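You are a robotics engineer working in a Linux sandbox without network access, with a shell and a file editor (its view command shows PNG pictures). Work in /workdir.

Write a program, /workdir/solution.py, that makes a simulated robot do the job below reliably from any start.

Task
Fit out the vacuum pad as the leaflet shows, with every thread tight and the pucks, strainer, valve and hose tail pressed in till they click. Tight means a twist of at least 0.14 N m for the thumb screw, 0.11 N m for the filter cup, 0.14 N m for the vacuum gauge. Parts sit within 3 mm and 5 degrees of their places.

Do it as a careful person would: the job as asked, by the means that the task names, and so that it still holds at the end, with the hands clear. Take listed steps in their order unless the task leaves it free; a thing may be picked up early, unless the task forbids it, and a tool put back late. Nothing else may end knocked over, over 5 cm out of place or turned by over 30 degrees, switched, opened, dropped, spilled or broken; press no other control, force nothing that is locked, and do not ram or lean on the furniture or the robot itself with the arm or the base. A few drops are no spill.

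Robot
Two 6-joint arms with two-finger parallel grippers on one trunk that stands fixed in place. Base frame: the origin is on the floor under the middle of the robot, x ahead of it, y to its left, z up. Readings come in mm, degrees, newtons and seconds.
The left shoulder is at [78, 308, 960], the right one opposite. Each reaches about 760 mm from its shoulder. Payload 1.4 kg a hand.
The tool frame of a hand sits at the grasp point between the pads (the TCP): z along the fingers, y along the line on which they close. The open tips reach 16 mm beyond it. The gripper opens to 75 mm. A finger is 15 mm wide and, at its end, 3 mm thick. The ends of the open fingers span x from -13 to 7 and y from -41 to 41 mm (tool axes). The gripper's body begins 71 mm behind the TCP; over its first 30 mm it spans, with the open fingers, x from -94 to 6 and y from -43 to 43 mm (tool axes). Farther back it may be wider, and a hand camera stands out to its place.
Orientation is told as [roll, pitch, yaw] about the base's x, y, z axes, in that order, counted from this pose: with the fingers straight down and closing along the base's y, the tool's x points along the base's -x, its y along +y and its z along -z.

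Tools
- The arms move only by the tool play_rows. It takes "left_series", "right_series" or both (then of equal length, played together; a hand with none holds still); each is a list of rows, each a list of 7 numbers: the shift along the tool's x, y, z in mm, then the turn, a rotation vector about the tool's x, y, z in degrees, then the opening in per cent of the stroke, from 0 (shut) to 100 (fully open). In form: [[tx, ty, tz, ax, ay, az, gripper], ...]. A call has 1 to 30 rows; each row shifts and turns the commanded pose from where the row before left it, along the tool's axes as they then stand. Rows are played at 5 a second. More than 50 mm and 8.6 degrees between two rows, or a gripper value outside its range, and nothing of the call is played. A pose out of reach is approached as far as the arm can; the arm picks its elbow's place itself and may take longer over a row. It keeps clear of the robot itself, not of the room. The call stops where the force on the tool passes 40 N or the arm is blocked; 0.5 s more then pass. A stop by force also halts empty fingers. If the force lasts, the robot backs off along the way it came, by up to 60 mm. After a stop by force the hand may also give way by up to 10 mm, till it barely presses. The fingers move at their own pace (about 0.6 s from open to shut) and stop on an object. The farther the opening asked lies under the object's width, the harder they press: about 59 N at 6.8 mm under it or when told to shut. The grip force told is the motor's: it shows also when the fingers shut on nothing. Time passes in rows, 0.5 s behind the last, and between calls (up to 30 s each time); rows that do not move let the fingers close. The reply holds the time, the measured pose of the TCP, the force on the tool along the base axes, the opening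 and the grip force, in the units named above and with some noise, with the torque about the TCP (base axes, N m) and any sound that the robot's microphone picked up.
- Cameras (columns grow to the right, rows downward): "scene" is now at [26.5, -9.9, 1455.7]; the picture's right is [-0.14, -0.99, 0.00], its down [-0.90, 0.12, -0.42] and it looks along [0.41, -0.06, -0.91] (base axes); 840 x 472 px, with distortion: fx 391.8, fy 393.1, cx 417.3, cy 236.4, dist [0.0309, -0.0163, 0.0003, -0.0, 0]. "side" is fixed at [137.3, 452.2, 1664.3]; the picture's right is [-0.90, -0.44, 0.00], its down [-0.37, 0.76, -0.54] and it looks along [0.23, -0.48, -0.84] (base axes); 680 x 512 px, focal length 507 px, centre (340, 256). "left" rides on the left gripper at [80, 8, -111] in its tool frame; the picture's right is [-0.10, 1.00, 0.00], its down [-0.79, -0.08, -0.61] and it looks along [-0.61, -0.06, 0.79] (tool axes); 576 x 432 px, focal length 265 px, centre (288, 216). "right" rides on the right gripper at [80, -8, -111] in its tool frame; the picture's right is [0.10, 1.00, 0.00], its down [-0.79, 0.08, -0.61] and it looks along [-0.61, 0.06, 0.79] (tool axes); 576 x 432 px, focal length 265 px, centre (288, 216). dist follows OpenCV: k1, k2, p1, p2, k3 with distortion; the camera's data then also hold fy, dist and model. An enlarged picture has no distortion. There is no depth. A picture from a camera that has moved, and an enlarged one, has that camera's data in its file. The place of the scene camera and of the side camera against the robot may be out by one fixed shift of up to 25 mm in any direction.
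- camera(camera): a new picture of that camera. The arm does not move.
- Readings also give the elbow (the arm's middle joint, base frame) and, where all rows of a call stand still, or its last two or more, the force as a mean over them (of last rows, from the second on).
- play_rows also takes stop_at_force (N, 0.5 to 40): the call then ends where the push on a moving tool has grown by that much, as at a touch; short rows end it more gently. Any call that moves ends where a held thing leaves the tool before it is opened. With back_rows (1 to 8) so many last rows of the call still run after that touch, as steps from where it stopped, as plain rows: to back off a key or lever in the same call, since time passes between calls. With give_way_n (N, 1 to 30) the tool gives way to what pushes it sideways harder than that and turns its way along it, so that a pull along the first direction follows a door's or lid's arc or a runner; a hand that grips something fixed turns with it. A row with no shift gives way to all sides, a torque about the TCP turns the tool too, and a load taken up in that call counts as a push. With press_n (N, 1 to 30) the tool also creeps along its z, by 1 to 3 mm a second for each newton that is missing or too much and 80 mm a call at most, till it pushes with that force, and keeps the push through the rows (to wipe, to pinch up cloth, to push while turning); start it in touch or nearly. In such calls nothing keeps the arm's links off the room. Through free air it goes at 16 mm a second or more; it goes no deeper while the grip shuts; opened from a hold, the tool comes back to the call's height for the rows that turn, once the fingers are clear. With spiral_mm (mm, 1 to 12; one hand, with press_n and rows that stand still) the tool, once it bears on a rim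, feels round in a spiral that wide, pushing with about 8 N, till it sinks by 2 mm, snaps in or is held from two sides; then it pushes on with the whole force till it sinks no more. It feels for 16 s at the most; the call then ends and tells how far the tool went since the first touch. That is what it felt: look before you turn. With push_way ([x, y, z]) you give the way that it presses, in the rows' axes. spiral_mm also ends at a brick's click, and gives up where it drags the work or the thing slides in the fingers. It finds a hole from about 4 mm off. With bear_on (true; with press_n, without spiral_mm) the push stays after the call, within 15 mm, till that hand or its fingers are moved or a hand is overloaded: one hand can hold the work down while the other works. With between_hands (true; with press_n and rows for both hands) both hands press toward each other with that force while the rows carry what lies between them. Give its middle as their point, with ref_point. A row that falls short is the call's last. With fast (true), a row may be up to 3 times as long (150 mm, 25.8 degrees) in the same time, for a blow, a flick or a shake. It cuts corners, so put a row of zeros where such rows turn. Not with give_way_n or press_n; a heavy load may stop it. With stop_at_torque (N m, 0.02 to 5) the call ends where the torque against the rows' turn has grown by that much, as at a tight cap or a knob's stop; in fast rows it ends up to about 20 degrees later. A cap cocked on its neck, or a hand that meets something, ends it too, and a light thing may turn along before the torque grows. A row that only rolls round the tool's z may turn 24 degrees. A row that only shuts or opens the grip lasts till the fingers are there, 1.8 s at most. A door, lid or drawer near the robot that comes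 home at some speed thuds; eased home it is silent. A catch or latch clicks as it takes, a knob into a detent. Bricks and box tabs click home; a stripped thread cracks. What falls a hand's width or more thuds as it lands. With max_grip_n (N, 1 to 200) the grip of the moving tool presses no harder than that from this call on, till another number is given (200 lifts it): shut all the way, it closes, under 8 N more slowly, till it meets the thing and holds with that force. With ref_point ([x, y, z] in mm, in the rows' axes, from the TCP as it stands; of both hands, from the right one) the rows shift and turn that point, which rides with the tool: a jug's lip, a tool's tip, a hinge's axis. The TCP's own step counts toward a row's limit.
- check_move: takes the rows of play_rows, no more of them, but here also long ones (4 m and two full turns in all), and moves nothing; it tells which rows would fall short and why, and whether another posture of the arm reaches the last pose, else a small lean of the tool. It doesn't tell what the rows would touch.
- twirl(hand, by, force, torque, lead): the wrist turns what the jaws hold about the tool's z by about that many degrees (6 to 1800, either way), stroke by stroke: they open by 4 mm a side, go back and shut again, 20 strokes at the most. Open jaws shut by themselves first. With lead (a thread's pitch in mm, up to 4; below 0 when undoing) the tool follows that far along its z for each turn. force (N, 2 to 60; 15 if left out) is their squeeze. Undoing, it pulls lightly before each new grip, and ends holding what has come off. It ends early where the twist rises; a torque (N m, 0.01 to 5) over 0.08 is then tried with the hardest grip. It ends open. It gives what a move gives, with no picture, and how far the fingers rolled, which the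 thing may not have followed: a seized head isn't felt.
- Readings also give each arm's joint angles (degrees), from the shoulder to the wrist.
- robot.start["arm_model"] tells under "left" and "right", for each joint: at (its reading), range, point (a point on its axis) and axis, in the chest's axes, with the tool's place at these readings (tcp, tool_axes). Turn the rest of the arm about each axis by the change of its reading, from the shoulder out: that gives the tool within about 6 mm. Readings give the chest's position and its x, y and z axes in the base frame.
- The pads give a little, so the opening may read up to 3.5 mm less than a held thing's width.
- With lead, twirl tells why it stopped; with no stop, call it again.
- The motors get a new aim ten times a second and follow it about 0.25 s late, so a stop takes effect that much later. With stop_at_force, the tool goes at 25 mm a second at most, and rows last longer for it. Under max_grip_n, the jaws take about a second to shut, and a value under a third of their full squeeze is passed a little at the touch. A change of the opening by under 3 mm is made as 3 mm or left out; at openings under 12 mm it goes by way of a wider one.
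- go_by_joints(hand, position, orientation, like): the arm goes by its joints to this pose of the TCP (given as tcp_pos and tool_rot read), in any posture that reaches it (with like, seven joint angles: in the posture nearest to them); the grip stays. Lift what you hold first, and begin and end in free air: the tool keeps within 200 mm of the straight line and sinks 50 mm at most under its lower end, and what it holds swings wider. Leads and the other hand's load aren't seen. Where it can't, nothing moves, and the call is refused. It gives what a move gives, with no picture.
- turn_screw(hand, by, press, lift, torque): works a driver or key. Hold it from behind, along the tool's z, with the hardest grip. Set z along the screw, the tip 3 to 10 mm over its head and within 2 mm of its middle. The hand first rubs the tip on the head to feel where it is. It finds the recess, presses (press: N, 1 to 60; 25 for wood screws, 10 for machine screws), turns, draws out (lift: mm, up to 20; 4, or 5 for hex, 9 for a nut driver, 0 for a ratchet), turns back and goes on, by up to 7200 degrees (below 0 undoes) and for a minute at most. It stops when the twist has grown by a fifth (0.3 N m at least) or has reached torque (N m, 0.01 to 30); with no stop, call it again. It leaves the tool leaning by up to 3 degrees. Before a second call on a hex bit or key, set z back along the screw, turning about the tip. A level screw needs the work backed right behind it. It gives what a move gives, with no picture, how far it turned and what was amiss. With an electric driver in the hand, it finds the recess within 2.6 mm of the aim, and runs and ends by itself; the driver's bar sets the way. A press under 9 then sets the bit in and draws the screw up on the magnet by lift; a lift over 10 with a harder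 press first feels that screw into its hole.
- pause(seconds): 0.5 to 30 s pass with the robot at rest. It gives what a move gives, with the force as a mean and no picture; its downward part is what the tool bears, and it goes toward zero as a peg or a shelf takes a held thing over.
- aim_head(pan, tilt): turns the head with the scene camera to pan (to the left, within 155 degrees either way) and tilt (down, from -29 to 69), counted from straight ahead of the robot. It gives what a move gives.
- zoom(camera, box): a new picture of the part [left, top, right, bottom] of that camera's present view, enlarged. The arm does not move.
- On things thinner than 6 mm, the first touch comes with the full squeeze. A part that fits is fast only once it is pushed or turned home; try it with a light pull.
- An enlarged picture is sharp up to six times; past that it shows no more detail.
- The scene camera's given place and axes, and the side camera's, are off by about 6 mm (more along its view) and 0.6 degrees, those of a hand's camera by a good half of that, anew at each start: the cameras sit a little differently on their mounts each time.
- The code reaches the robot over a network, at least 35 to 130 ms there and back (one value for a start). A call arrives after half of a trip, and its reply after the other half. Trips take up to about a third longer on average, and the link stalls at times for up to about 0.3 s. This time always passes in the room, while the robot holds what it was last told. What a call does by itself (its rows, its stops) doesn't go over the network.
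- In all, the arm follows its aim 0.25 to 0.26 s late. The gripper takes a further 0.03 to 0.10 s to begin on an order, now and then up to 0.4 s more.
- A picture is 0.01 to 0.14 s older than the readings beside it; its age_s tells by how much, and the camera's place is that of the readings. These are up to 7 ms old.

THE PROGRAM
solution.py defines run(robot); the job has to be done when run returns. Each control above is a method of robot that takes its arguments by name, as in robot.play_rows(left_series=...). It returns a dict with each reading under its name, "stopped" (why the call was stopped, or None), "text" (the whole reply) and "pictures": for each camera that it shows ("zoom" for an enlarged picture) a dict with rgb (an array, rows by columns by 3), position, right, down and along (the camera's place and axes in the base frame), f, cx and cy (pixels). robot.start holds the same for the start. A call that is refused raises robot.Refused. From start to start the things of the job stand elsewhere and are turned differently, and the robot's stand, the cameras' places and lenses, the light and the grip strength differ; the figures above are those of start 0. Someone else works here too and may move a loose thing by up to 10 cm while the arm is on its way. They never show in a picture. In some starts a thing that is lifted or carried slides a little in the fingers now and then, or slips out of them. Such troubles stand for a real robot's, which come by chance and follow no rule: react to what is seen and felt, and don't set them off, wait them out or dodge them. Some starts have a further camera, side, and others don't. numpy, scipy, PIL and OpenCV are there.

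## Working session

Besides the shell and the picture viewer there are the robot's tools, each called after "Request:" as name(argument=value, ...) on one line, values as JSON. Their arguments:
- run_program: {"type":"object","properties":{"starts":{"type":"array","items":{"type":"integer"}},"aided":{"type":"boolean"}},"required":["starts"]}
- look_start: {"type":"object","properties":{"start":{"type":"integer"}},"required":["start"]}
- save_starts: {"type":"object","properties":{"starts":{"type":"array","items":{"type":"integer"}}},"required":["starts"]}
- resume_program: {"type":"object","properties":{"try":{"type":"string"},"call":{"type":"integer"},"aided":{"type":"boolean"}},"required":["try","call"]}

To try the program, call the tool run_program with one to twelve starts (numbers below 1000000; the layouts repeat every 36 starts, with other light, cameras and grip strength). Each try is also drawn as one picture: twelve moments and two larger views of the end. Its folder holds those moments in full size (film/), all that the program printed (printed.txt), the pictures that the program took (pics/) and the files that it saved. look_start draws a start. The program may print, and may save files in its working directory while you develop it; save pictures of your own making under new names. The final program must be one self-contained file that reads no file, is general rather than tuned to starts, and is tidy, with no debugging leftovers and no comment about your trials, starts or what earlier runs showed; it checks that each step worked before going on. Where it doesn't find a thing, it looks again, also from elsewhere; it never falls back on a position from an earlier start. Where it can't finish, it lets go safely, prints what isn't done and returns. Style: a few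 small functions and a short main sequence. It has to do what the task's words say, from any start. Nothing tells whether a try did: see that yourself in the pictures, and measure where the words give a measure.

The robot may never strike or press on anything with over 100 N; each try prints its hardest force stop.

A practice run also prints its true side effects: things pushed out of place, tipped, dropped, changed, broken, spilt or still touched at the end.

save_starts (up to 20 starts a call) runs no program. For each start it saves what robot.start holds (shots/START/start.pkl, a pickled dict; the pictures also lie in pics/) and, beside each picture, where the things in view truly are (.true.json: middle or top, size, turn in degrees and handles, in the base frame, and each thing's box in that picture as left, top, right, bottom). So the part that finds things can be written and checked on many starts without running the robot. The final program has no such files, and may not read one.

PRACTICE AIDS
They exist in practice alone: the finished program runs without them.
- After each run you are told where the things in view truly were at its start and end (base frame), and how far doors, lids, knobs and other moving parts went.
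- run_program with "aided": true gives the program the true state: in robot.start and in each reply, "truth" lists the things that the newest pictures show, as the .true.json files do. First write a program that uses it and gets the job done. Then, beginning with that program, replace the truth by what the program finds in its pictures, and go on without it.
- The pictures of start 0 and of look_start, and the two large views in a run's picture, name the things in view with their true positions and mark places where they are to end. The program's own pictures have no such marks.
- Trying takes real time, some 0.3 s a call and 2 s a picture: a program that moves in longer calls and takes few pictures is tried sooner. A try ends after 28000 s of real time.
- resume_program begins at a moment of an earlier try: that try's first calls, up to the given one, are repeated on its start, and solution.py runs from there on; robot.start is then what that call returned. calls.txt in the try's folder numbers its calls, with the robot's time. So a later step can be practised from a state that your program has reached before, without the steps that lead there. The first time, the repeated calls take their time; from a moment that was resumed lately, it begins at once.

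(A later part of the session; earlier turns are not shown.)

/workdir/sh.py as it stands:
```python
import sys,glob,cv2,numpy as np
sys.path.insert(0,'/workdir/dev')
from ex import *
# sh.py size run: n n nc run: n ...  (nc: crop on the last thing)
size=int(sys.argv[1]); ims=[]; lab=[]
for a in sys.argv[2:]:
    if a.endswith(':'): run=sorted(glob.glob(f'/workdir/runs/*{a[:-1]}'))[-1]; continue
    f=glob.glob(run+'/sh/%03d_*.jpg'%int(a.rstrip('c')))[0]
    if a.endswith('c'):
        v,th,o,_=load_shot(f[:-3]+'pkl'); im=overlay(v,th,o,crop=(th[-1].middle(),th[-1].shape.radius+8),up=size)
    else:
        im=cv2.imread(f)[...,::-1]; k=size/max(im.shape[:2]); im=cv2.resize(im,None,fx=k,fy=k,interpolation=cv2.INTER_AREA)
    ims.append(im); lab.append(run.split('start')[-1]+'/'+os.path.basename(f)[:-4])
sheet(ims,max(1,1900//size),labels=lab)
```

View /workdir/pics/m.png

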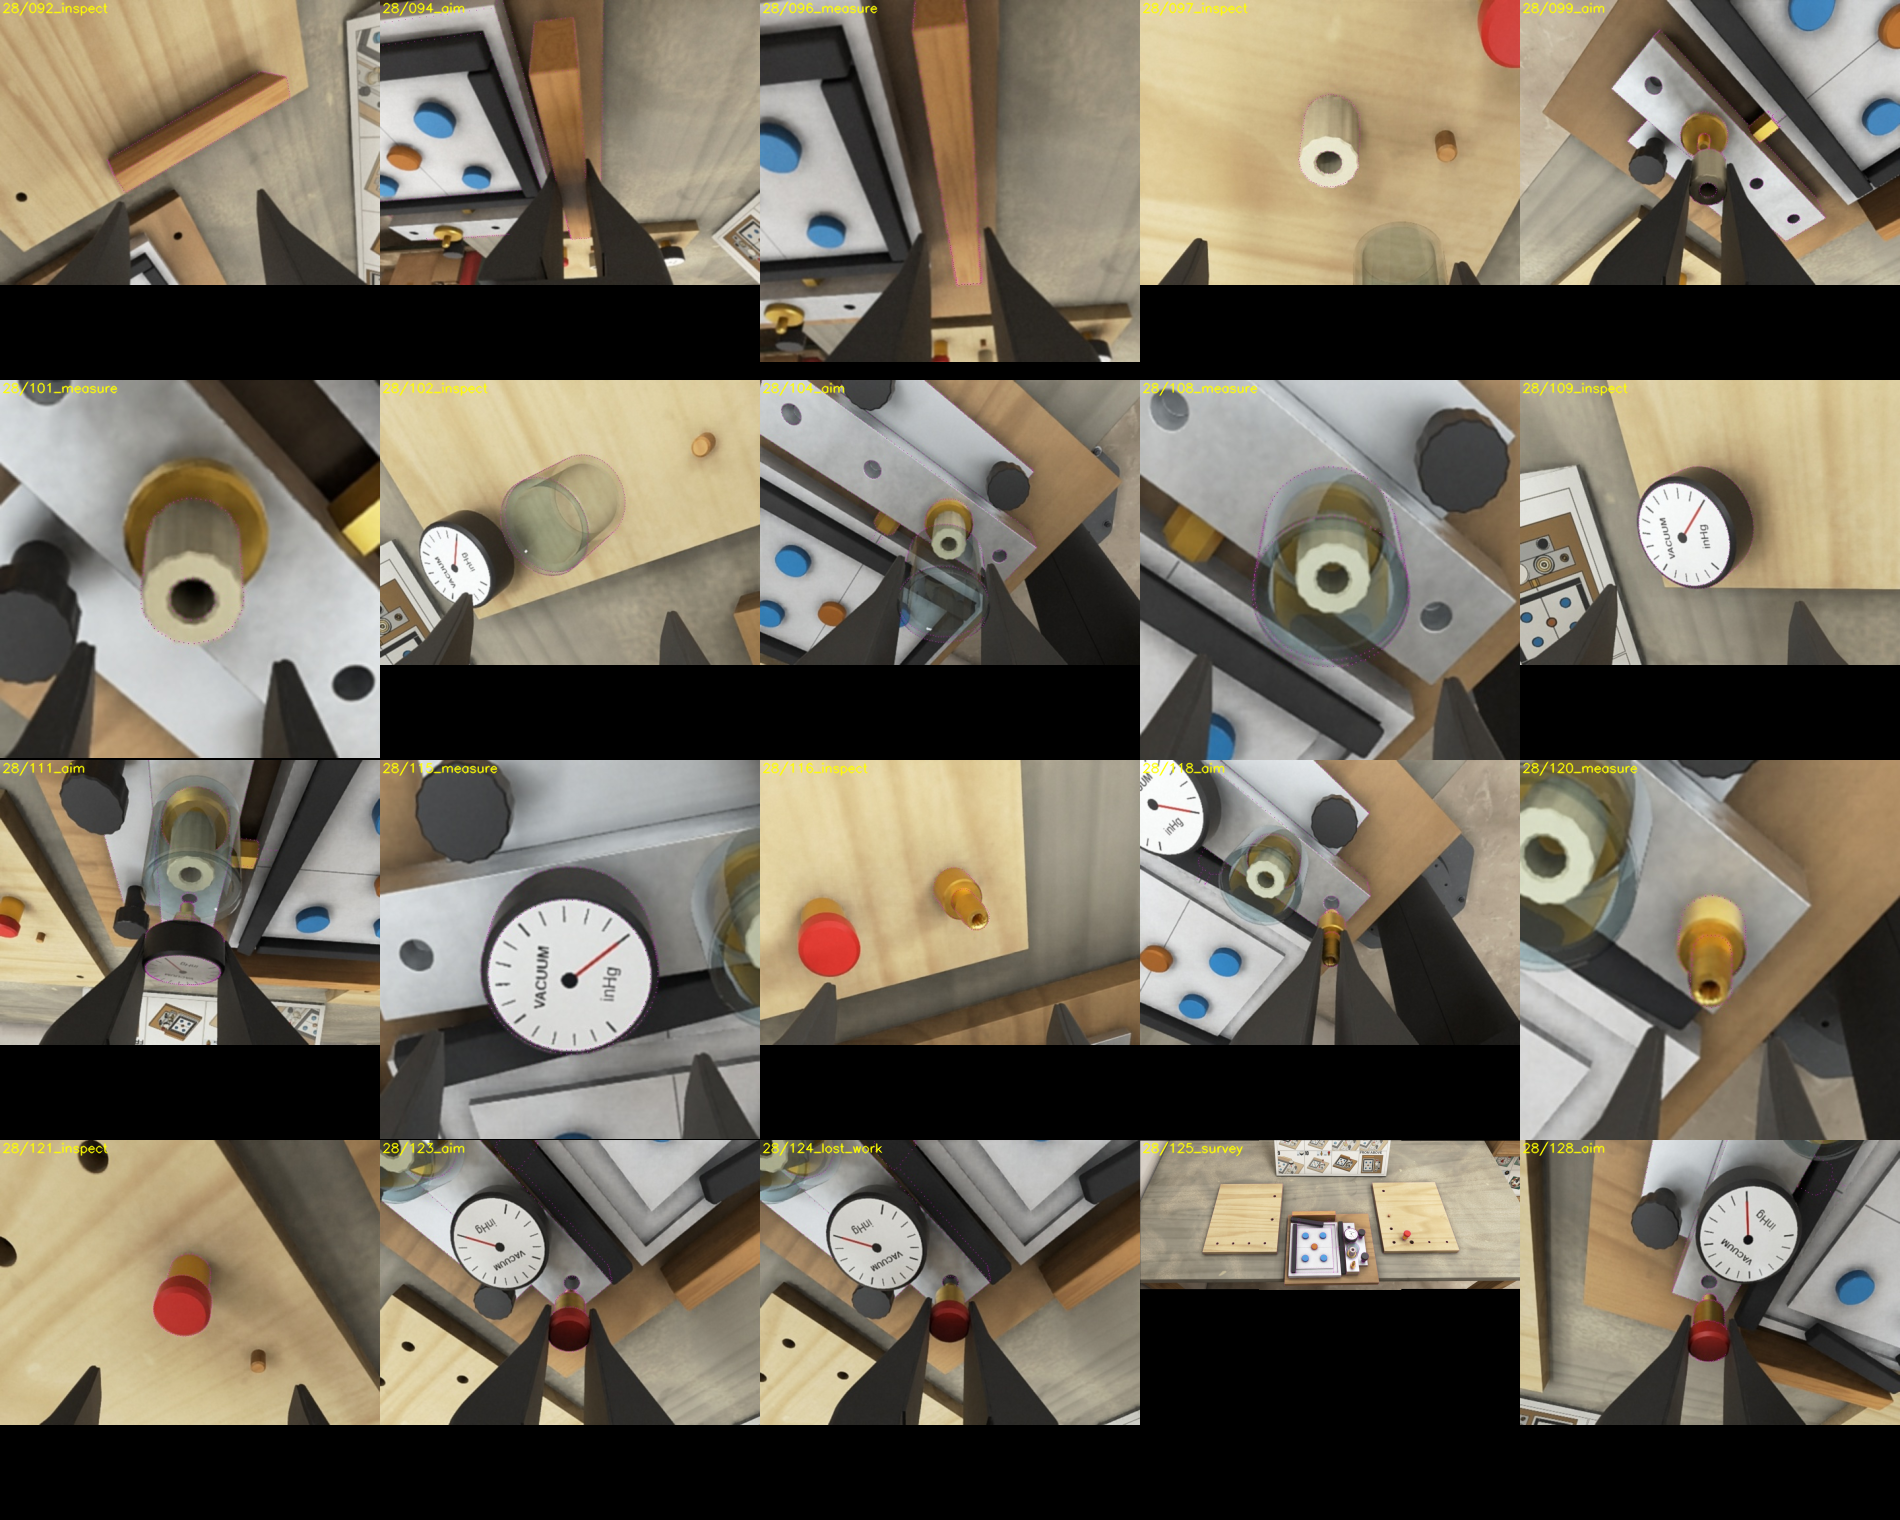

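```bash
cd /workdir; sed -n 846,876p runs/058_start28/log.txt | cut -c1-200; grep -n "heard" runs/05[5-8]_start*/log.txt | grep -v "snap" | cut -c1-120; ls runs/058_start28; cat runs/058_start28/calls.txt | awk '$0 ~ /18[0-9][0-9]\./' | head -70 | cut -c1-160
```

```text
   #105 aim
  peck [0. 0.] [ 0.3  0.1 -6. ] 0.4
  sank [ 0.2 -0.3 20.4 -0.   0.   0. ] 1.0
   stir [-0.2  0.3  0.8] 3.3
   stir [ 0.4 -1.4  0.9] 3.0
   stir [ 0.5 -1.5  0.6] 2.8
   stir [ 0.4 -1.6  0.3] 3.1
   stir [ 0.2 -1.3  1. ] 3.0
   stir [-0.9  0.4  1. ] 3.0
  down [-0.6  0.5  3.4  0.1 -0.1  0.1] 3.0
 work manifold 0.65 [-0.3 -0.1  0.2 -0.   0.1 -0.1]
measure cup 0.63 [ 0.4 -0.4  5.6  0.2 -0.   0. ]
   #106 measure
 work manifold 0.57 [-0.1  1.1 -0.5  0.   0.1  0.1]
measure cup 0.64 [ 0.3 -0.5  5.8  0.2 -0.  -0. ]
   #107 measure
  settle [-0.9  0.1  0.4]
strokes right 21 1 tilt 0.31
  stroke 1839.7 20 34.8 [-2.2 -0.6  1.2  0.2 -0.6 -0.2] 0.05 0
  stroke 1853.1 20 35.1 [-2.9 -0.2  1.2  0.2 -0.5 -0.4] 0.05 0
  stroke 1866.2 20 35.1 [-3.6 -0.3  1.1  0.1 -0.6 -0.5] 0.03 0
  stroke 1880.0 20 34.8 [-3.5 -0.4  1.3  0.  -0.5 -0.1] 0.02 0
   << heard: thud
  stroke 1893.0 20 35.1 [-2.2 -0.2  1.5  0.2 -0.7 -0.3] 0.03 0
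  stroke 1902.5 10 35.1 [-1.3 -2.1  1.8  0.3 -0.3 -3.2] 0.39 1
  stroke 1907.6 2 35.4 [-0.5  0.8  1.3 -0.4 -0.3 -2.5] 0.44 2
  stroke 1912.1 2 35.4 [-1.2  0.9  1.4 -0.5 -0.2 -2.5] 0.37 3
 work manifold 0.64 [-0.1 -1.8 -0.2  0.1  0.1 -0.3]
measure cup 0.64 [ 0.6 -0.3  1.3  0.3 -0.3  0. ]
   #108 measure
===== 15 gauge 1916.3
runs/058_start28/log.txt:868:   << heard: thud
calls.txt
film
film.png
log.txt
pics
printed.txt
sh
solution.py
1356 1800.8 s play_rows
1357 1800.9 s zoom
1358 1803.9 s play_rows
1359 1805.1 s play_rows
1360 1807.1 s play_rows
1361 1808.0 s play_rows
1362 1810.2 s play_rows
1363 1812.4 s play_rows
1364 1814.6 s play_rows
1365 1816.7 s play_rows
1366 1817.7 s play_rows
1367 1818.5 s play_rows
1368 1820.0 s play_rows
1369 1820.9 s play_rows
1370 1822.1 s play_rows
1371 1822.2 s zoom
1372 1824.5 s play_rows
1373 1825.3 s go_by_joints
1374 1825.3 s zoom
1375 1827.1 s play_rows
1376 1828.7 s play_rows
1377 1829.5 s play_rows
1378 1830.6 s play_rows
1379 1831.8 s play_rows
1380 1832.6 s play_rows
1381 1833.4 s play_rows
1382 1834.2 s play_rows
1383 1835.0 s play_rows
1384 1835.7 s play_rows
1385 1836.5 s play_rows
1386 1837.3 s play_rows
1387 1838.1 s play_rows
1388 1838.9 s play_rows
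1389 1839.7 s play_rows
1390 1840.7 s play_rows
1391 1843.9 s play_rows
1392 1845.2 s play_rows
1393 1846.1 s play_rows
1394 1846.9 s play_rows
1395 1847.6 s play_rows
1396 1848.4 s play_rows
1397 1849.2 s play_rows
1398 1850.0 s play_rows
1399 1850.7 s play_rows
1400 1851.5 s play_rows
1401 1852.4 s play_rows
1402 1853.1 s play_rows
1403 1853.9 s play_rows
1404 1857.1 s play_rows
1405 1858.3 s play_rows
1406 1859.1 s play_rows
1407 1860.0 s play_rows
1408 1860.8 s play_rows
1409 1861.6 s play_rows
1410 1862.3 s play_rows
1411 1863.1 s play_rows
1412 1863.9 s play_rows
1413 1864.7 s play_rows
1414 1865.4 s play_rows
1415 1866.2 s play_rows
1416 1867.2 s play_rows
1417 1870.5 s play_rows
1418 1871.9 s play_rows
1419 1872.6 s play_rows
1420 1873.4 s play_rows
1421 1874.2 s play_rows
1422 1874.9 s play_rows
1423 1875.7 s play_rows
1424 1876.6 s play_rows
1425 1877.3 s play_rows
```

```bash
cd /workdir; grep -nE "=====|TROUBLE|STOPPED|SHORT|ASTRAY|stands|measure (long|short|fence)" runs/058_start29/log.txt | sed -n '18,120p' | cut -c1-150; ls runs/058_start29/sh | grep jpg | sed -n '80,135p' | tr '\n' ' '
```

```text
467:===== 9 long strip 1126.1
501:measure long strip 0.77 [ 1.   0.5 -0.1 -0.  -0.1  0.1]
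520:stands long strip [1.4 0.4 1.2]
521:===== 10 short strip 1227.2
558:measure short strip 0.83 [ 0.6 -0.8 -0.   0.   0.6 -0. ]
575:stands short strip [1.1 0.2 1.5]
576:===== 11 short strip 1330.7
627:measure short strip 0.85 [ 0.1  0.4  0.1  0.  -0.3 -0.2]
642:stands short strip [2.5 0.7 2.1]
643:===== review 1451.4
645:measure long strip 0.63 [ 0.4  0.1  0.6  0.6 -0.2  0.1]
660:stands long strip [3.  1.3 2.4]
662:measure long strip 0.84 [-0.   0.   0.  -0.3 -0.1  0.1]
665:measure short strip 0.73 [ 0.4  0.  -0.1  0.2  0.4  0.2]
681:stands short strip [ 1.  -0.1  1.2]
683:measure short strip 0.86 [-0.2  0.7 -0.2  0.2 -0.5 -0.5]
685:===== 12 fence 1554.8
709:measure fence 0.84 [ 2.1 -0.1  0.3 -0.2 -0.7  0.1]
731:stands fence [ 0.1 -0.5]
732:===== 13 cartridge 1639.1
766:stands cartridge [1.1]
767:===== 14 cup 1701.9
814:===== 15 gauge 1849.9
828:TROUBLE the gauge had to be shoved 1882.2
842:TROUBLE the gauge had to be shoved 1924.4
854:TROUBLE the gauge had to be shoved 1963.0
921:===== 16 hose tail 2177.4
970:stands hose tail [1.8]
971:===== 17 valve 2285.4
1007:stands valve [0.1]
1008:===== review 2342.4
1010:measure long strip 0.59 [ 0.2 -0.   0.5  0.6 -0.2  0.2]
1013:measure long strip 0.59 [ 0.2 -0.1  0.4  0.6 -0.2  0.2]
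1016:measure long strip 0.85 [-0.   0.2  0.4 -0.1 -0.   0. ]
1019:measure short strip 0.76 [ 0.7 -0.2  0.3  0.1  0.3  0.1]
1038:stands short strip [1.  0.2 1.1]
1040:measure short strip 0.82 [-0.5  0.5 -0.1  0.2 -0.6 -0.5]
1043:measure fence 0.84 [ 0.3  0.3  0.1  0.4 -0.6  0. ]
1045:===== 8 long strip 2429.0
1050:TROUBLE the long strip is not where it was 2451.0
1056:TROUBLE the long strip is not where it was 2479.7
1062:TROUBLE the long strip is not where it was 2508.1
1065:TROUBLE no long strip is to be seen 2592.2
1128:TROUBLE the long strip does not go into the groove 2731.8
1184:TROUBLE the long strip does not go into the groove 2887.1
1249:TROUBLE the long strip does not go into the groove 3028.4
1305:TROUBLE the long strip does not go into the groove 3148.1
1362:TROUBLE the long strip does not go into the groove 3271.3
1436:TROUBLE the long strip does not go into the groove 3443.2
080_measure.jpg 081_inspect.jpg 082_hover.jpg 083_aim.jpg 084_aim.jpg 085_measure.jpg 086_inspect.jpg 087_hover.jpg 088_aim.jpg 089_aim.jpg 090_measure.jpg 091_inspect.jpg 092_hover.jpg 093_aim.jpg 094_aim.jpg 095_measure.jpg 096_measure.jpg 097_measure.jpg 098_inspect.jpg 099_survey.jpg 100_inspect.jpg 101_survey.jpg 102_inspect.jpg 103_survey.jpg 104_inspect.jpg 105_hover.jpg 106_inspect.jpg 107_hover.jpg 108_aim.jpg 109_aim.jpg 110_measure.jpg 111_measure.jpg 112_measure.jpg 113_inspect.jpg 114_hover.jpg 115_inspect.jpg 116_hover.jpg 117_aim.jpg 118_aim.jpg 119_measure.jpg 120_inspect.jpg 121_hover.jpg 122_aim.jpg 123_aim.jpg 124_measure.jpg 125_measure.jpg 126_measure.jpg 127_measure.jpg 128_measure.jpg 129_measure.jpg 130_measure.jpg 131_survey.jpg 132_inspect.jpg 133_survey.jpg 134_inspect.jpg 135_survey.jpg 
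```

```bash
cd /workdir; python3 sh.py 620 058_start29: 77 125 126 131 132 134; sed -n 1008,1130p runs/058_start29/log.txt | cut -c1-170
```

```text
===== review 2342.4
 work pad 0.72 [-0.7 -0.8  1.4  0.5  0.  -0.3]
measure long strip 0.59 [ 0.2 -0.   0.5  0.6 -0.2  0.2]
   #125 measure
 work pad 0.76 [ 1.6  1.4  0.5 -0.  -0.   0.3]
measure long strip 0.59 [ 0.2 -0.1  0.4  0.6 -0.2  0.2]
   #126 measure
 work pad 0.61 [-1.3 -0.2 -0.7  0.  -0.  -0.1]
measure long strip 0.85 [-0.   0.2  0.4 -0.1 -0.   0. ]
   #127 measure
 work pad 0.58 [ 1.6 -1.6 -1.2 -0.3 -0.1 -0.1]
measure short strip 0.76 [ 0.7 -0.2  0.3  0.1  0.3  0.1]
   #128 measure
 work pad 0.65 [ 0.   1.4  1.3  0.1  0.  -0. ]
  settle [-0.7  1.1 -1.4]
  settle [-0.1  0.6 -2.5]
  settle [ 2.6 -2.7  4.1]
  settle [-2.4  2.  -3.2]
  poke 4.0 [-1.8, 1.0, 3.7] [-0.1 -0.6  1.1]
  poke 8.0 [1.8, -1.2, 6.8] [-0.4 -0.4  0.4]
  poke 4 [1.2, -1.1, 4.1] [0.1 0.  1. ]
  settle [ 1.7 -1.1  1.6]
  settle [-0.8  1.2  0.4]
  poke 4.0 [1.2, -1.7, 3.6] [ 0.3 -1.4  0.4]
  poke 8.0 [-2.2, 1.1, 7.3] [-0.6 -1.1 -1. ]
  poke 4 [-1.4, -0.6, 3.4] [ 0.5 -0.9  0.2]
  settle [-0.7  0.3 -0.2]
  poke 4.0 [-0.6, 0.9, 2.6] [ 0.3 -0.4  1.3]
  poke 8.0 [0.5, -0.8, 6.7] [-0.5 -0.8  0.6]
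  poke 4 [0.0, -0.9, 4.8] [ 0.4 -0.4  1.1]
stands short strip [1.  0.2 1.1]
 work pad 0.57 [-1.1 -0.1 -0.9 -0.1 -0.2  0.2]
measure short strip 0.82 [-0.5  0.5 -0.1  0.2 -0.6 -0.5]
   #129 measure
 work pad 0.66 [ 1.6  0.8  0.3 -0.1  0.2 -0. ]
measure fence 0.84 [ 0.3  0.3  0.1  0.4 -0.6  0. ]
   #130 measure
===== 8 long strip 2429.0
   #131 survey
 rest/free 0.47 0.74 2.79 [-12.2  -3.5  -8.6]
   #132 inspect
 seen long strip 0.47 4.58 [-0.8  2.7 -1. ] 28.38
TROUBLE the long strip is not where it was 2451.0
found long strip 0.69 [355.9  92.2  43.3] 4.69
   #133 survey
 rest/free 0.55 0.58 3.57 [0.2 0.7 0.6]
   #134 inspect
 seen long strip 0.55 4.42 [-0.1 -0.6 -4.8] 0.26
TROUBLE the long strip is not where it was 2479.7
found long strip 0.59 [355.8  92.2  43.3] 4.68
   #135 survey
 rest/free 0.57 0.53 10.02 [ 0.5  1.9 -1.3]
   #136 inspect
 seen long strip 0.57 4.39 [ 0.3 -0.8 -5.4] 0.3
TROUBLE the long strip is not where it was 2508.1
found long strip 0.53 [354.5 -47.2  43.4] 14.77
   #137 survey
TROUBLE no long strip is to be seen 2592.2
found long strip 0.53 [353.3 -47.2  43.5] 14.65
   #138 survey
 rest/free 0.72 0.84 2.33 [-0.5  3.2 -6.7]
   #139 inspect
 seen long strip 0.72 6.13 [ 3.8 16.6  3.5] 15.46
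take long strip left 4.69 4.2 tilt 2.94 12 28
   #140 hover
 seen long strip 0.73 4.52 [-11.9   3.9  -0. ] 3.0
take long strip left 3.7 3.21 tilt 2.88 12 28
   #141 hover
 seen long strip 0.72 4.97 [10.6 -1.7 -0.1] 3.19
take long strip left 3.63 3.14 tilt 3.1 12 28
   #142 hover
 seen long strip 0.8 4.53 [-9.4  1.8 -0.1] 3.21
take long strip left 3.64 2.91 tilt 13.13 12 28
   #143 hover
 seen long strip 0.71 5.5 [-6.2 -1.4  0. ] 3.99
  settle [-0.3 -1.   0.3]
 grip 10.3 [-0.2  1.   0.3 -0.1  0.1 -0.1]
 lifted 12.37 [-0.9, 1.1, 0.0]
 strip width 10.3 12
 held 0.62 [ 3.8  0.5 -0.9 -0.   2.2  0.1]
arrive long strip 0.88 tilt 12.13
 work pad 0.64 [ 0.7  0.9  0.4 -0.1  0.   0.1]
 held 0.75 [-3.6  1.1  0.1  0.  -2.  -0.1]
   #144 aim
  ways [-1  1  1] 5 5
  settle [ 0.4  1.1 -6. ]
  settle [ 0.8 -0.  -6.3]
 work pad 0.64 [-0.3 -0.2  0.1  0.   0.  -0. ]
 held 0.74 [-2.  -0.2  0.2  0.   0.1 -0. ]
   #145 aim
  settle [ 1.9 -1.1 -8.8]
  settle [ 1.5 -0.9 -8.7]
  lay (-4, -3, 1.5, 16, 3) [ -2.1  -0.8  20.9 -16.3  -2.7  -0.5] [-1.9, 2.2, 12.8]
  ways [1 1 1] 5 5
  settle [ 0.2 -1.3 -5.5]
  settle [-1.  -0.4 -5. ]
 work pad 0.63 [-1.1 -1.  -0.2 -0.1  0.1 -0.2]
 held 0.82 [-1.9 -0.1  0.5  0.  -0.  -0.1]
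   #146 aim
  settle [-3.1 -3.2 -9.9]
  settle [-3.2 -2.5 -9.7]
  lay (-4, -3, 1.5, 16, 3) [  0.4   0.8  21.5 -16.2   2.2   0.9] [-1.4, 3.7, 11.0]
  ways [-1  1  1] 5 5
  settle [-0.3 -0.6 -4.9]
  settle [-0.5 -0.5 -4.9]
 work pad 0.65 [ 1.6 -0.   0.2  0.1  0.1 -0. ]
 held 0.77 [-4.   0.3  0.   0.   0.1 -0.1]
   #147 aim
  settle [ 6.2 -3.3 -8.6]
  settle [ 5.9 -2.9 -8.7]
  lay (-4, -3, 1.5, 16, 3) [  2.5   1.4  20.9 -16.3  -1.4  -0.2] [-1.3, 3.3, 13.1]
  ways [1 1 1] 5 5
  settle [-1.5  0.9 -9.3]
  settle [-1.   0.2 -9.4]
 work pad 0.64 [-1.   0.9 -0.3  0.  -0.   0.2]
 held 0.65 [-2.3 -0.9  0.  -0.   0.1  0.1]
   #148 aim
  settle [ -3.1   1.2 -13.7]
  settle [ -3.    1.6 -13.7]
  lay (-4, -3, 1.5, 16, 3) [  0.   -3.2  25.8 -17.2   2.    0.3] [-2.8, 2.4, 11.8]
TROUBLE the long strip does not go into the groove 2731.8
 lifted 12.78 [0.1, 0.2, -0.9]
set down 41.67 [330.1 272.8 778.3] tilt 10.22 0.0
```

View /workdir/pics/m.png

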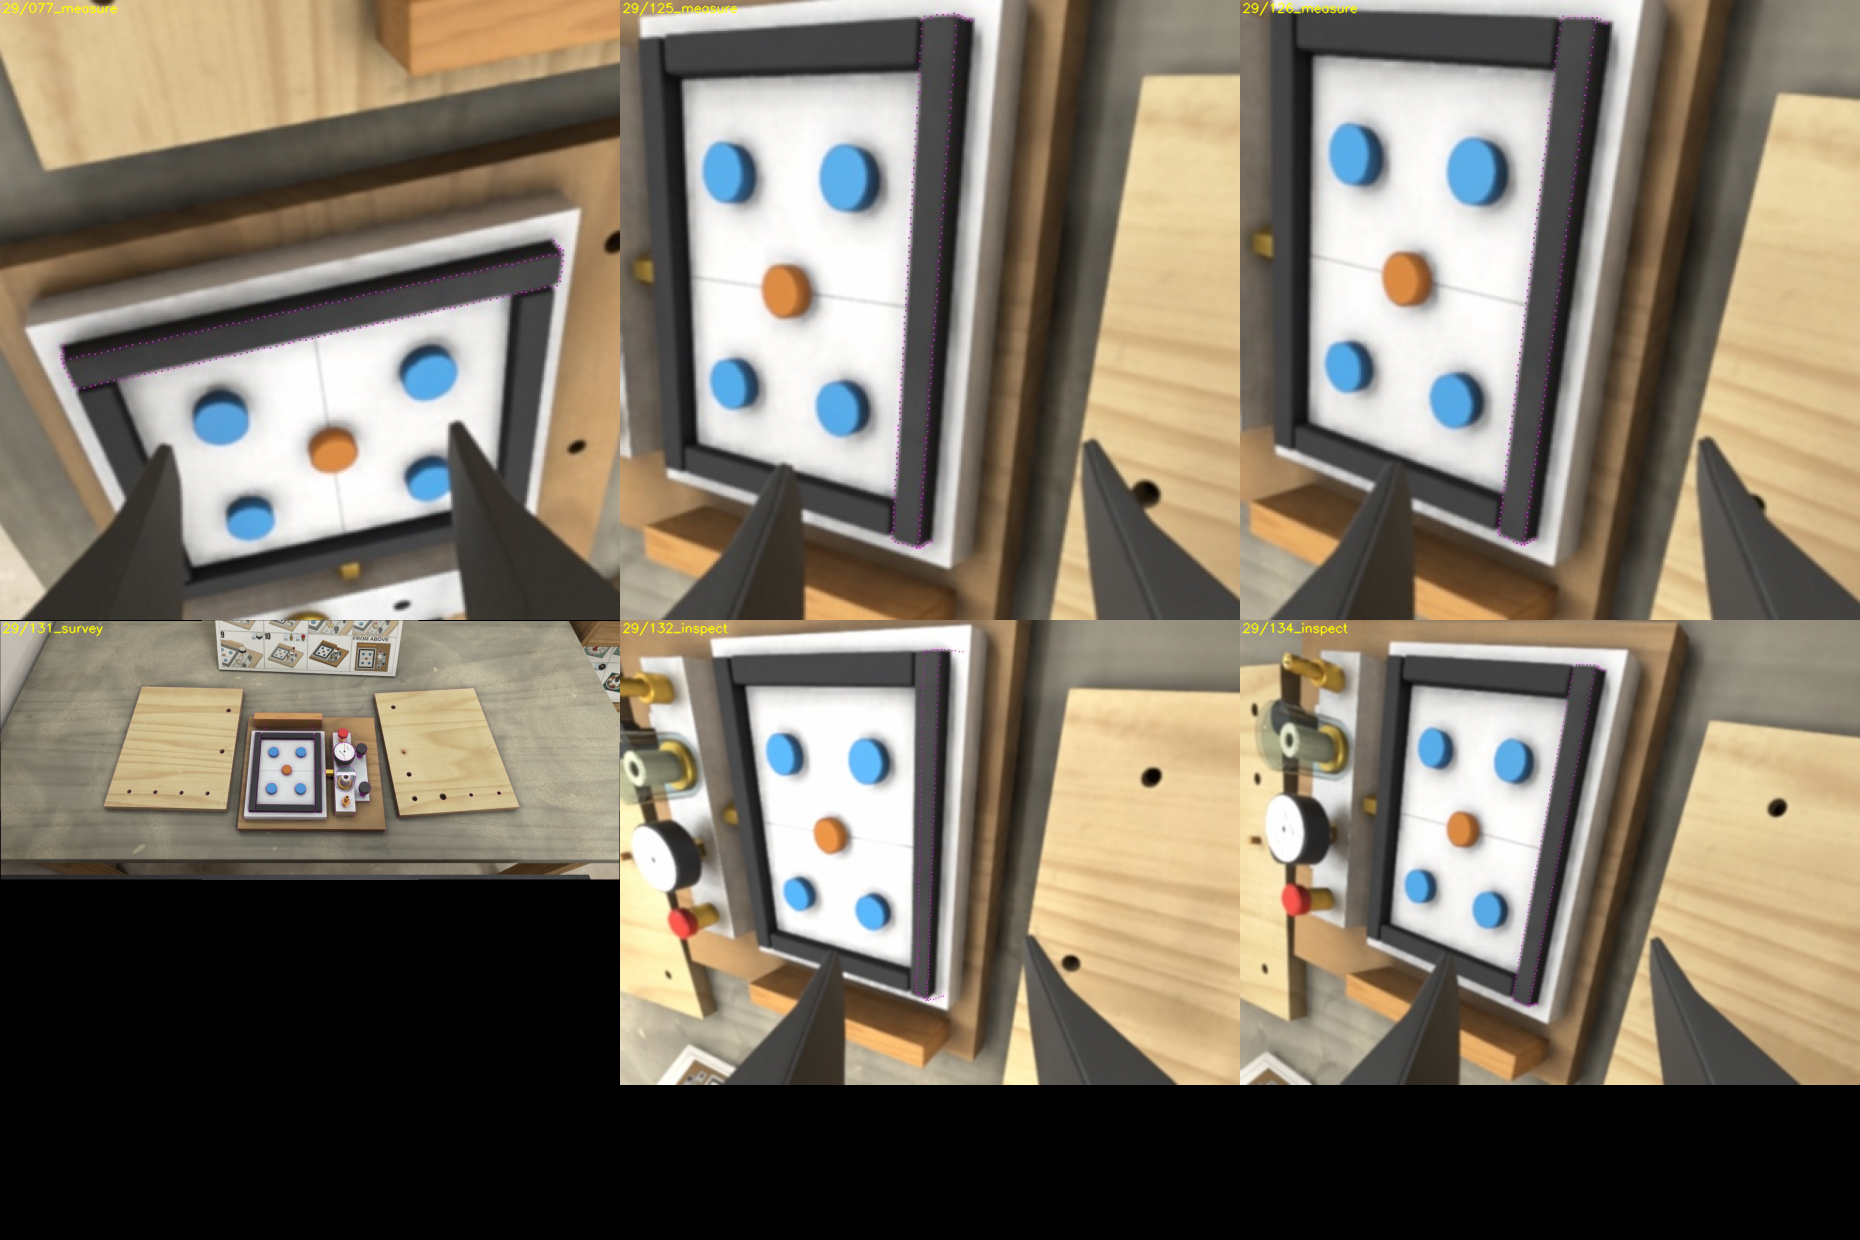

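```bash
cd /workdir; grep -nE "=====|TROUBLE|STOPPED|SHORT|ASTRAY|stands (long|short)|measure (long|short|fence)" runs/058_start24/log.txt | sed -n '18,140p' | cut -c1-150; grep -l JOLT runs/*/log.txt; grep -h JOLT runs/*/log.txt | cut -c1-330 | head -30
```

```text
312:SHORT ["left hand out of reach, approached as far as the arm can: row 1 (row 1: the arm can't take that pose from this posture; short by 0.0 mm an
328:===== 6 puck 940.8
342:TROUBLE the puck had to be shoved 968.4
370:TROUBLE the puck had to be shoved 1025.7
412:===== 7 strainer 1109.7
450:===== 8 long strip 1176.0
484:measure long strip 0.77 [ 1.3  0.3  0.5 -0.   0.  -0. ]
503:stands long strip [1.9 0.9 2. ]
504:===== 9 long strip 1282.8
539:measure long strip 0.85 [-0.3 -0.5  0.8  0.  -0.4 -0.1]
557:stands long strip [ 0.9 -0.4  0.7]
558:===== 10 short strip 1384.7
594:measure short strip 0.89 [-1.7 -0.3  0.3 -0.  -0.2  0. ]
612:stands short strip [2.3 0.9 2.3]
613:===== 11 short strip 1487.9
655:measure short strip 0.84 [-0.1  0.8  0.1 -0.1  0.1 -0. ]
672:stands short strip [ 1.4 -0.1  1.1]
673:===== review 1595.3
676:measure long strip 0.83 [ 0.4 -0.1  0.6 -0.  -0.2  0.3]
679:measure long strip 0.91 [0.6 0.7 0.3 0.1 0.2 0.1]
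683:measure short strip 0.86 [-3.8  2.2 -0.3  0.3  0.4 -0.5]
700:stands short strip [ 3.1  0.8 12.4]
716:stands short strip [ 4.2  0.8 13.3]
718:measure short strip 0.9 [-1.1 -0.3 -0.4 -0.5 -0.  -0. ]
720:===== 10 short strip 1701.8
756:measure short strip 0.88 [-0.2 -0.6  0.2 -0.   0.1 -0.2]
771:stands short strip [2.  0.6 2.2]
772:===== review 1800.0
775:measure long strip 0.91 [-0.6  0.9  0.1  0.  -0.3 -0. ]
779:measure long strip 0.85 [ 0.8 -0.2  0.4  0.   0.1 -0.2]
782:measure short strip 0.9 [-0.8 -0.7  0.2  0.2 -0.1 -0.2]
785:measure short strip 0.86 [-0.1  0.3  0.5 -0.5  0.  -0. ]
787:===== 12 fence 1820.2
815:measure fence 0.84 [ 0.4 -0.5  5.2  0.3 -0.2 -0.1]
833:===== 13 cartridge 1902.2
872:===== 14 cup 1970.0
922:===== 15 gauge 2123.4
971:===== 16 hose tail 2280.5
1030:===== 17 valve 2390.6
1075:===== review 2455.8
1077:measure long strip 0.87 [-0.6  0.3  0.3 -0.1 -0.1  0. ]
1080:measure long strip 0.89 [-0.1  0.7  0.6  0.1 -0.3 -0.1]
1083:measure short strip 0.9 [  0.3  -1.6   2.9 -32.9  -0.1  -0.2]
1086:measure short strip 0.9 [-1.  -0.4 -0.2 -0.6 -0.2  0. ]
1090:measure fence 0.85 [ 0.2 -0.2  0.  -0.5  0.1  0.1]
1092:===== 10 short strip 2490.5
1144:measure short strip 0.73 [-2.   3.9  0.3 -0.   0.  -0.7]
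1162:stands short strip [5.5 0.6 5.1]
1177:stands short strip [4.8 0.1 4.7]
1178:TROUBLE the short strip does not go down 2656.7
1272:TROUBLE the short strip does not go into the groove 2822.0
1370:TROUBLE the short strip does not go into the groove 3016.6
1417:measure short strip 0.88 [-0.8 -0.1 -0.  -0.1  0.5 -0. ]
1434:stands short strip [1.7 0.1 1.4]
1435:===== review 3150.2
1437:measure long strip 0.91 [-1.   1.   0.3 -0.  -0.  -0. ]
1440:measure long strip 0.85 [-0.6  0.6  0.5  0.1 -0.1 -0. ]
1444:measure short strip 0.91 [-1.4 -0.2  0.1  0.4 -0.1  0.1]
1447:measure short strip 0.86 [ 0.1  0.   0.3 -0.5 -0.   0. ]
1450:measure fence 0.81 [ 0.2 -0.  -0.4 -0.8 -0.1 -0.1]
runs/049_start12/log.txt
runs/049_start17/log.txt
JOLT 1606.8 [('persist', 2147), ('fit_part', 2090), ('let_go', 1630), ('follow', 966)] [[0, 0, 0, 0], [1, 1, 2, 22], [0, 0, 0, 0], [0, 0, 0, 0], [0, 1, 0, 0]] [-0.4, -0.1, -1.0]
JOLT 1903.0 [('fit_part', 2089), ('peck_in', 1737), ('dip', 1721), ('follow', 966)] [[0, 0, 0, 0], [0, 0, 0, 0], [0, 0, 2, 21], [0, 0, 0, 0], [0, 1, 0, 0]] [0.4, -0.4, 3.8]
```

```bash
cd /workdir; for r in 049_start12 049_start17; do grep -n -B14 -A4 JOLT runs/$r/log.txt | cut -c1-200; echo; grep -E "=====|stands (long|short)" runs/$r/log.txt | tr '\n' ';'; echo; done; for r in runs/04[4-9]_* runs/05*; do [ -f $r/log.txt ] && echo $r $(grep -cE "===== 17" $r/log.txt) $(awk '/===== 12 fence/{f=1} f&&/===== (8|9|10|11) /{print $2}' $r/log.txt | tr '\n' ' ') "| early:" $(awk '/===== review/{f=1} /===== 12 fence/{f=0;exit} f&&/===== (8|9|10|11) /{print $2}' $r/log.txt | tr '\n' ' '); done
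```

```text
781-arrive cartridge 0.41 tilt 0.29
782- work manifold 0.71 [-1.6 -0.7 -0.7  0.1 -0.1 -0.1]
783- held 0.42 [-0.1 -0.  -0.   0.   0.   0. ]
784-   #96 aim
785-  dry [-0.4 -0.2 15.2 -0.   0.  -0.1]
786- work manifold 0.71 [-0.1  0.5 -0.2  0.  -0.1 -0. ]
787- held 0.42 [-0.1  0.  -0.  -0.  -0.  -0. ]
788-   #97 aim
789-  peck [0. 0.] [ 1.4 -0.  -3.9] 2.4
790-  peck [-0.4  0.4] [ 0.  -0.5 -4. ] 1.8
791-  peck [ 0.1 -0.8] [ 1.2 -0.8 -4.5] 2.7
792-  sank [ 1.  -0.5  6.2 -0.1 -0.2 -0. ] 3.9
793-   stir [ 0.  -1.6 -1.1] 1.4
794-  down [ 1.1 -2.4  4.4 -0.5 -0.3 -0. ] 1.4
795:JOLT 1606.8 [('persist', 2147), ('fit_part', 2090), ('let_go', 1630), ('follow', 966)] [[0, 0, 0, 0], [1, 1, 2, 22], [0, 0, 0, 0], [0, 0, 0, 0], [0, 1, 0, 0]] [-0.4, -0.1, -1.0]
796- work manifold 0.73 [ 0.1 -0.7  0.2  0.  -0.1  0. ]
797-measure cartridge 0.8 [-0.7  0.1  1.4 -0.2 -0.  -0. ]
798-   TRUE cartridge [ -28. -109.   25.] 16.0 0
799-   #98 measure

===== clear;===== draw;===== 0 manifold 146.6;===== 1 screw 194.4;===== 2 screw 370.6;===== 3 puck 795.0;===== 4 puck 851.2;===== 5 puck 905.3;===== 6 puck 955.5;===== 7 strainer 1009.5;===== 8 long strip 1064.1;stands long strip [1.5 0.3 1.2];===== 9 long strip 1159.5;stands long strip [ 0.8 -0.4  0.6];===== 10 short strip 1248.8;stands short strip [1.2 0.8 1.5];===== 11 short strip 1352.5;stands short strip [1.5 0.3 2. ];===== review 1452.1;===== 12 fence 1476.1;===== 13 cartridge 1558.5;===== 14 cup 1632.4;===== 15 gauge 1777.0;===== 16 hose tail 2192.7;===== 17 valve 2283.0;===== review 2602.6;
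872-   stir [ 0.6 -1.5  0.9] 4.0
873-   stir [ 0.1 -0.4  1.3] 3.3
874-  down [ 0.2  0.6  2.2  0.2 -0.2  0.4] 3.3
875-again 9
876- lifted 5.59 [0.8, -0.3, -2.3]
877-arrive gauge 0.39 tilt 0.33
878- work manifold 0.58 [ 0.2  0.8  0.2  0.1 -0.1  0.1]
879- held 0.67 [ 0.  -0.8  1.1 -3.  -0.2 -0. ]
880-   #103 aim
881-  dry [ 0.3 -1.3 10.5 -0.2 -0.1  0.1]
882- work manifold 0.56 [-0.   0.   0.   0.1 -0.  -0. ]
883- held 0.68 [-0.   0.   0.1 -0.  -0.  -0. ]
884-   #104 aim
885-  peck [0. 0.] [-0.3  0.2 -5.6] 1.9
886:JOLT 1903.0 [('fit_part', 2089), ('peck_in', 1737), ('dip', 1721), ('follow', 966)] [[0, 0, 0, 0], [0, 0, 0, 0], [0, 0, 2, 21], [0, 0, 0, 0], [0, 1, 0, 0]] [0.4, -0.4, 3.8]
887-  sank [-0.5  0.6  3.1  0.   0.  -0.1] 3.8
888-   stir [ 0.7 -0.8  0.5] 3.7
889-   stir [ 0.5 -1.3  0.7] 4.3
890-   stir [ 0.3 -1.4  0.6] 3.3

===== clear;===== draw;===== 0 manifold 290.0;===== 1 screw 343.8;===== 2 screw 523.7;===== 3 puck 708.6;===== 4 puck 776.7;===== 5 puck 853.5;===== 6 puck 906.5;===== 7 strainer 968.7;===== 8 long strip 1074.6;stands long strip [1.8 0.2 1.6];===== 9 long strip 1178.8;stands long strip [ 0.5 -0.7  0.6];===== 10 short strip 1275.9;stands short strip [ 0.4 -1.1 -0. ];===== 11 short strip 1378.2;stands short strip [2.3 0.6 2. ];===== review 1482.0;stands short strip [1.6 0.3 1.8];===== 12 fence 1543.5;===== 13 cartridge 1615.9;===== 14 cup 1689.3;===== 15 gauge 1843.2;===== 16 hose tail 2039.9;===== 17 valve 2188.4;===== review 2525.6;
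runs/044_start2 1 | early:
runs/044_start4 1 | early:
runs/044_start7 1 | early:
runs/044_start8 1 | early:
runs/045_start16 0 | early:
runs/045_start17 0 | early:
runs/045_start18 0 | early:
runs/045_start19 0 | early:
runs/045_start20 0 | early:
runs/045_start21 0 | early:
runs/045_start22 0 | early:
runs/045_start23 0 | early:
runs/046_start1 0 | early:
runs/046_start3 0 | early:
runs/046_start5 0 | early:
runs/046_start6 0 | early:
runs/047_start13 1 | early:
runs/047_start23 1 | early:
runs/047_start6 1 | early:
runs/047_start9 1 | early:
runs/049_start0 0 | early: 9
runs/049_start10 1 | early:
runs/049_start12 1 | early:
runs/049_start17 1 | early:
runs/051_start1 0 | early:
runs/051_start18 1 8 | early: 9
runs/051_start19 1 11 | early:
runs/051_start20 1 9 9 | early:
runs/052_start1 0 | early:
runs/053_start1 0 | early:
runs/054_start1 0 | early:
runs/056_start1 0 | early:
runs/057_start24 0 | early:
runs/057_start25 0 | early: 9
runs/057_start26 1 | early:
runs/057_start27 1 | early: 9
runs/058_start24 1 10 | early: 10
runs/058_start25 1 9 | early: 9 8 10 9
runs/058_start28 1 9 | early:
runs/058_start29 1 8 | early:
```

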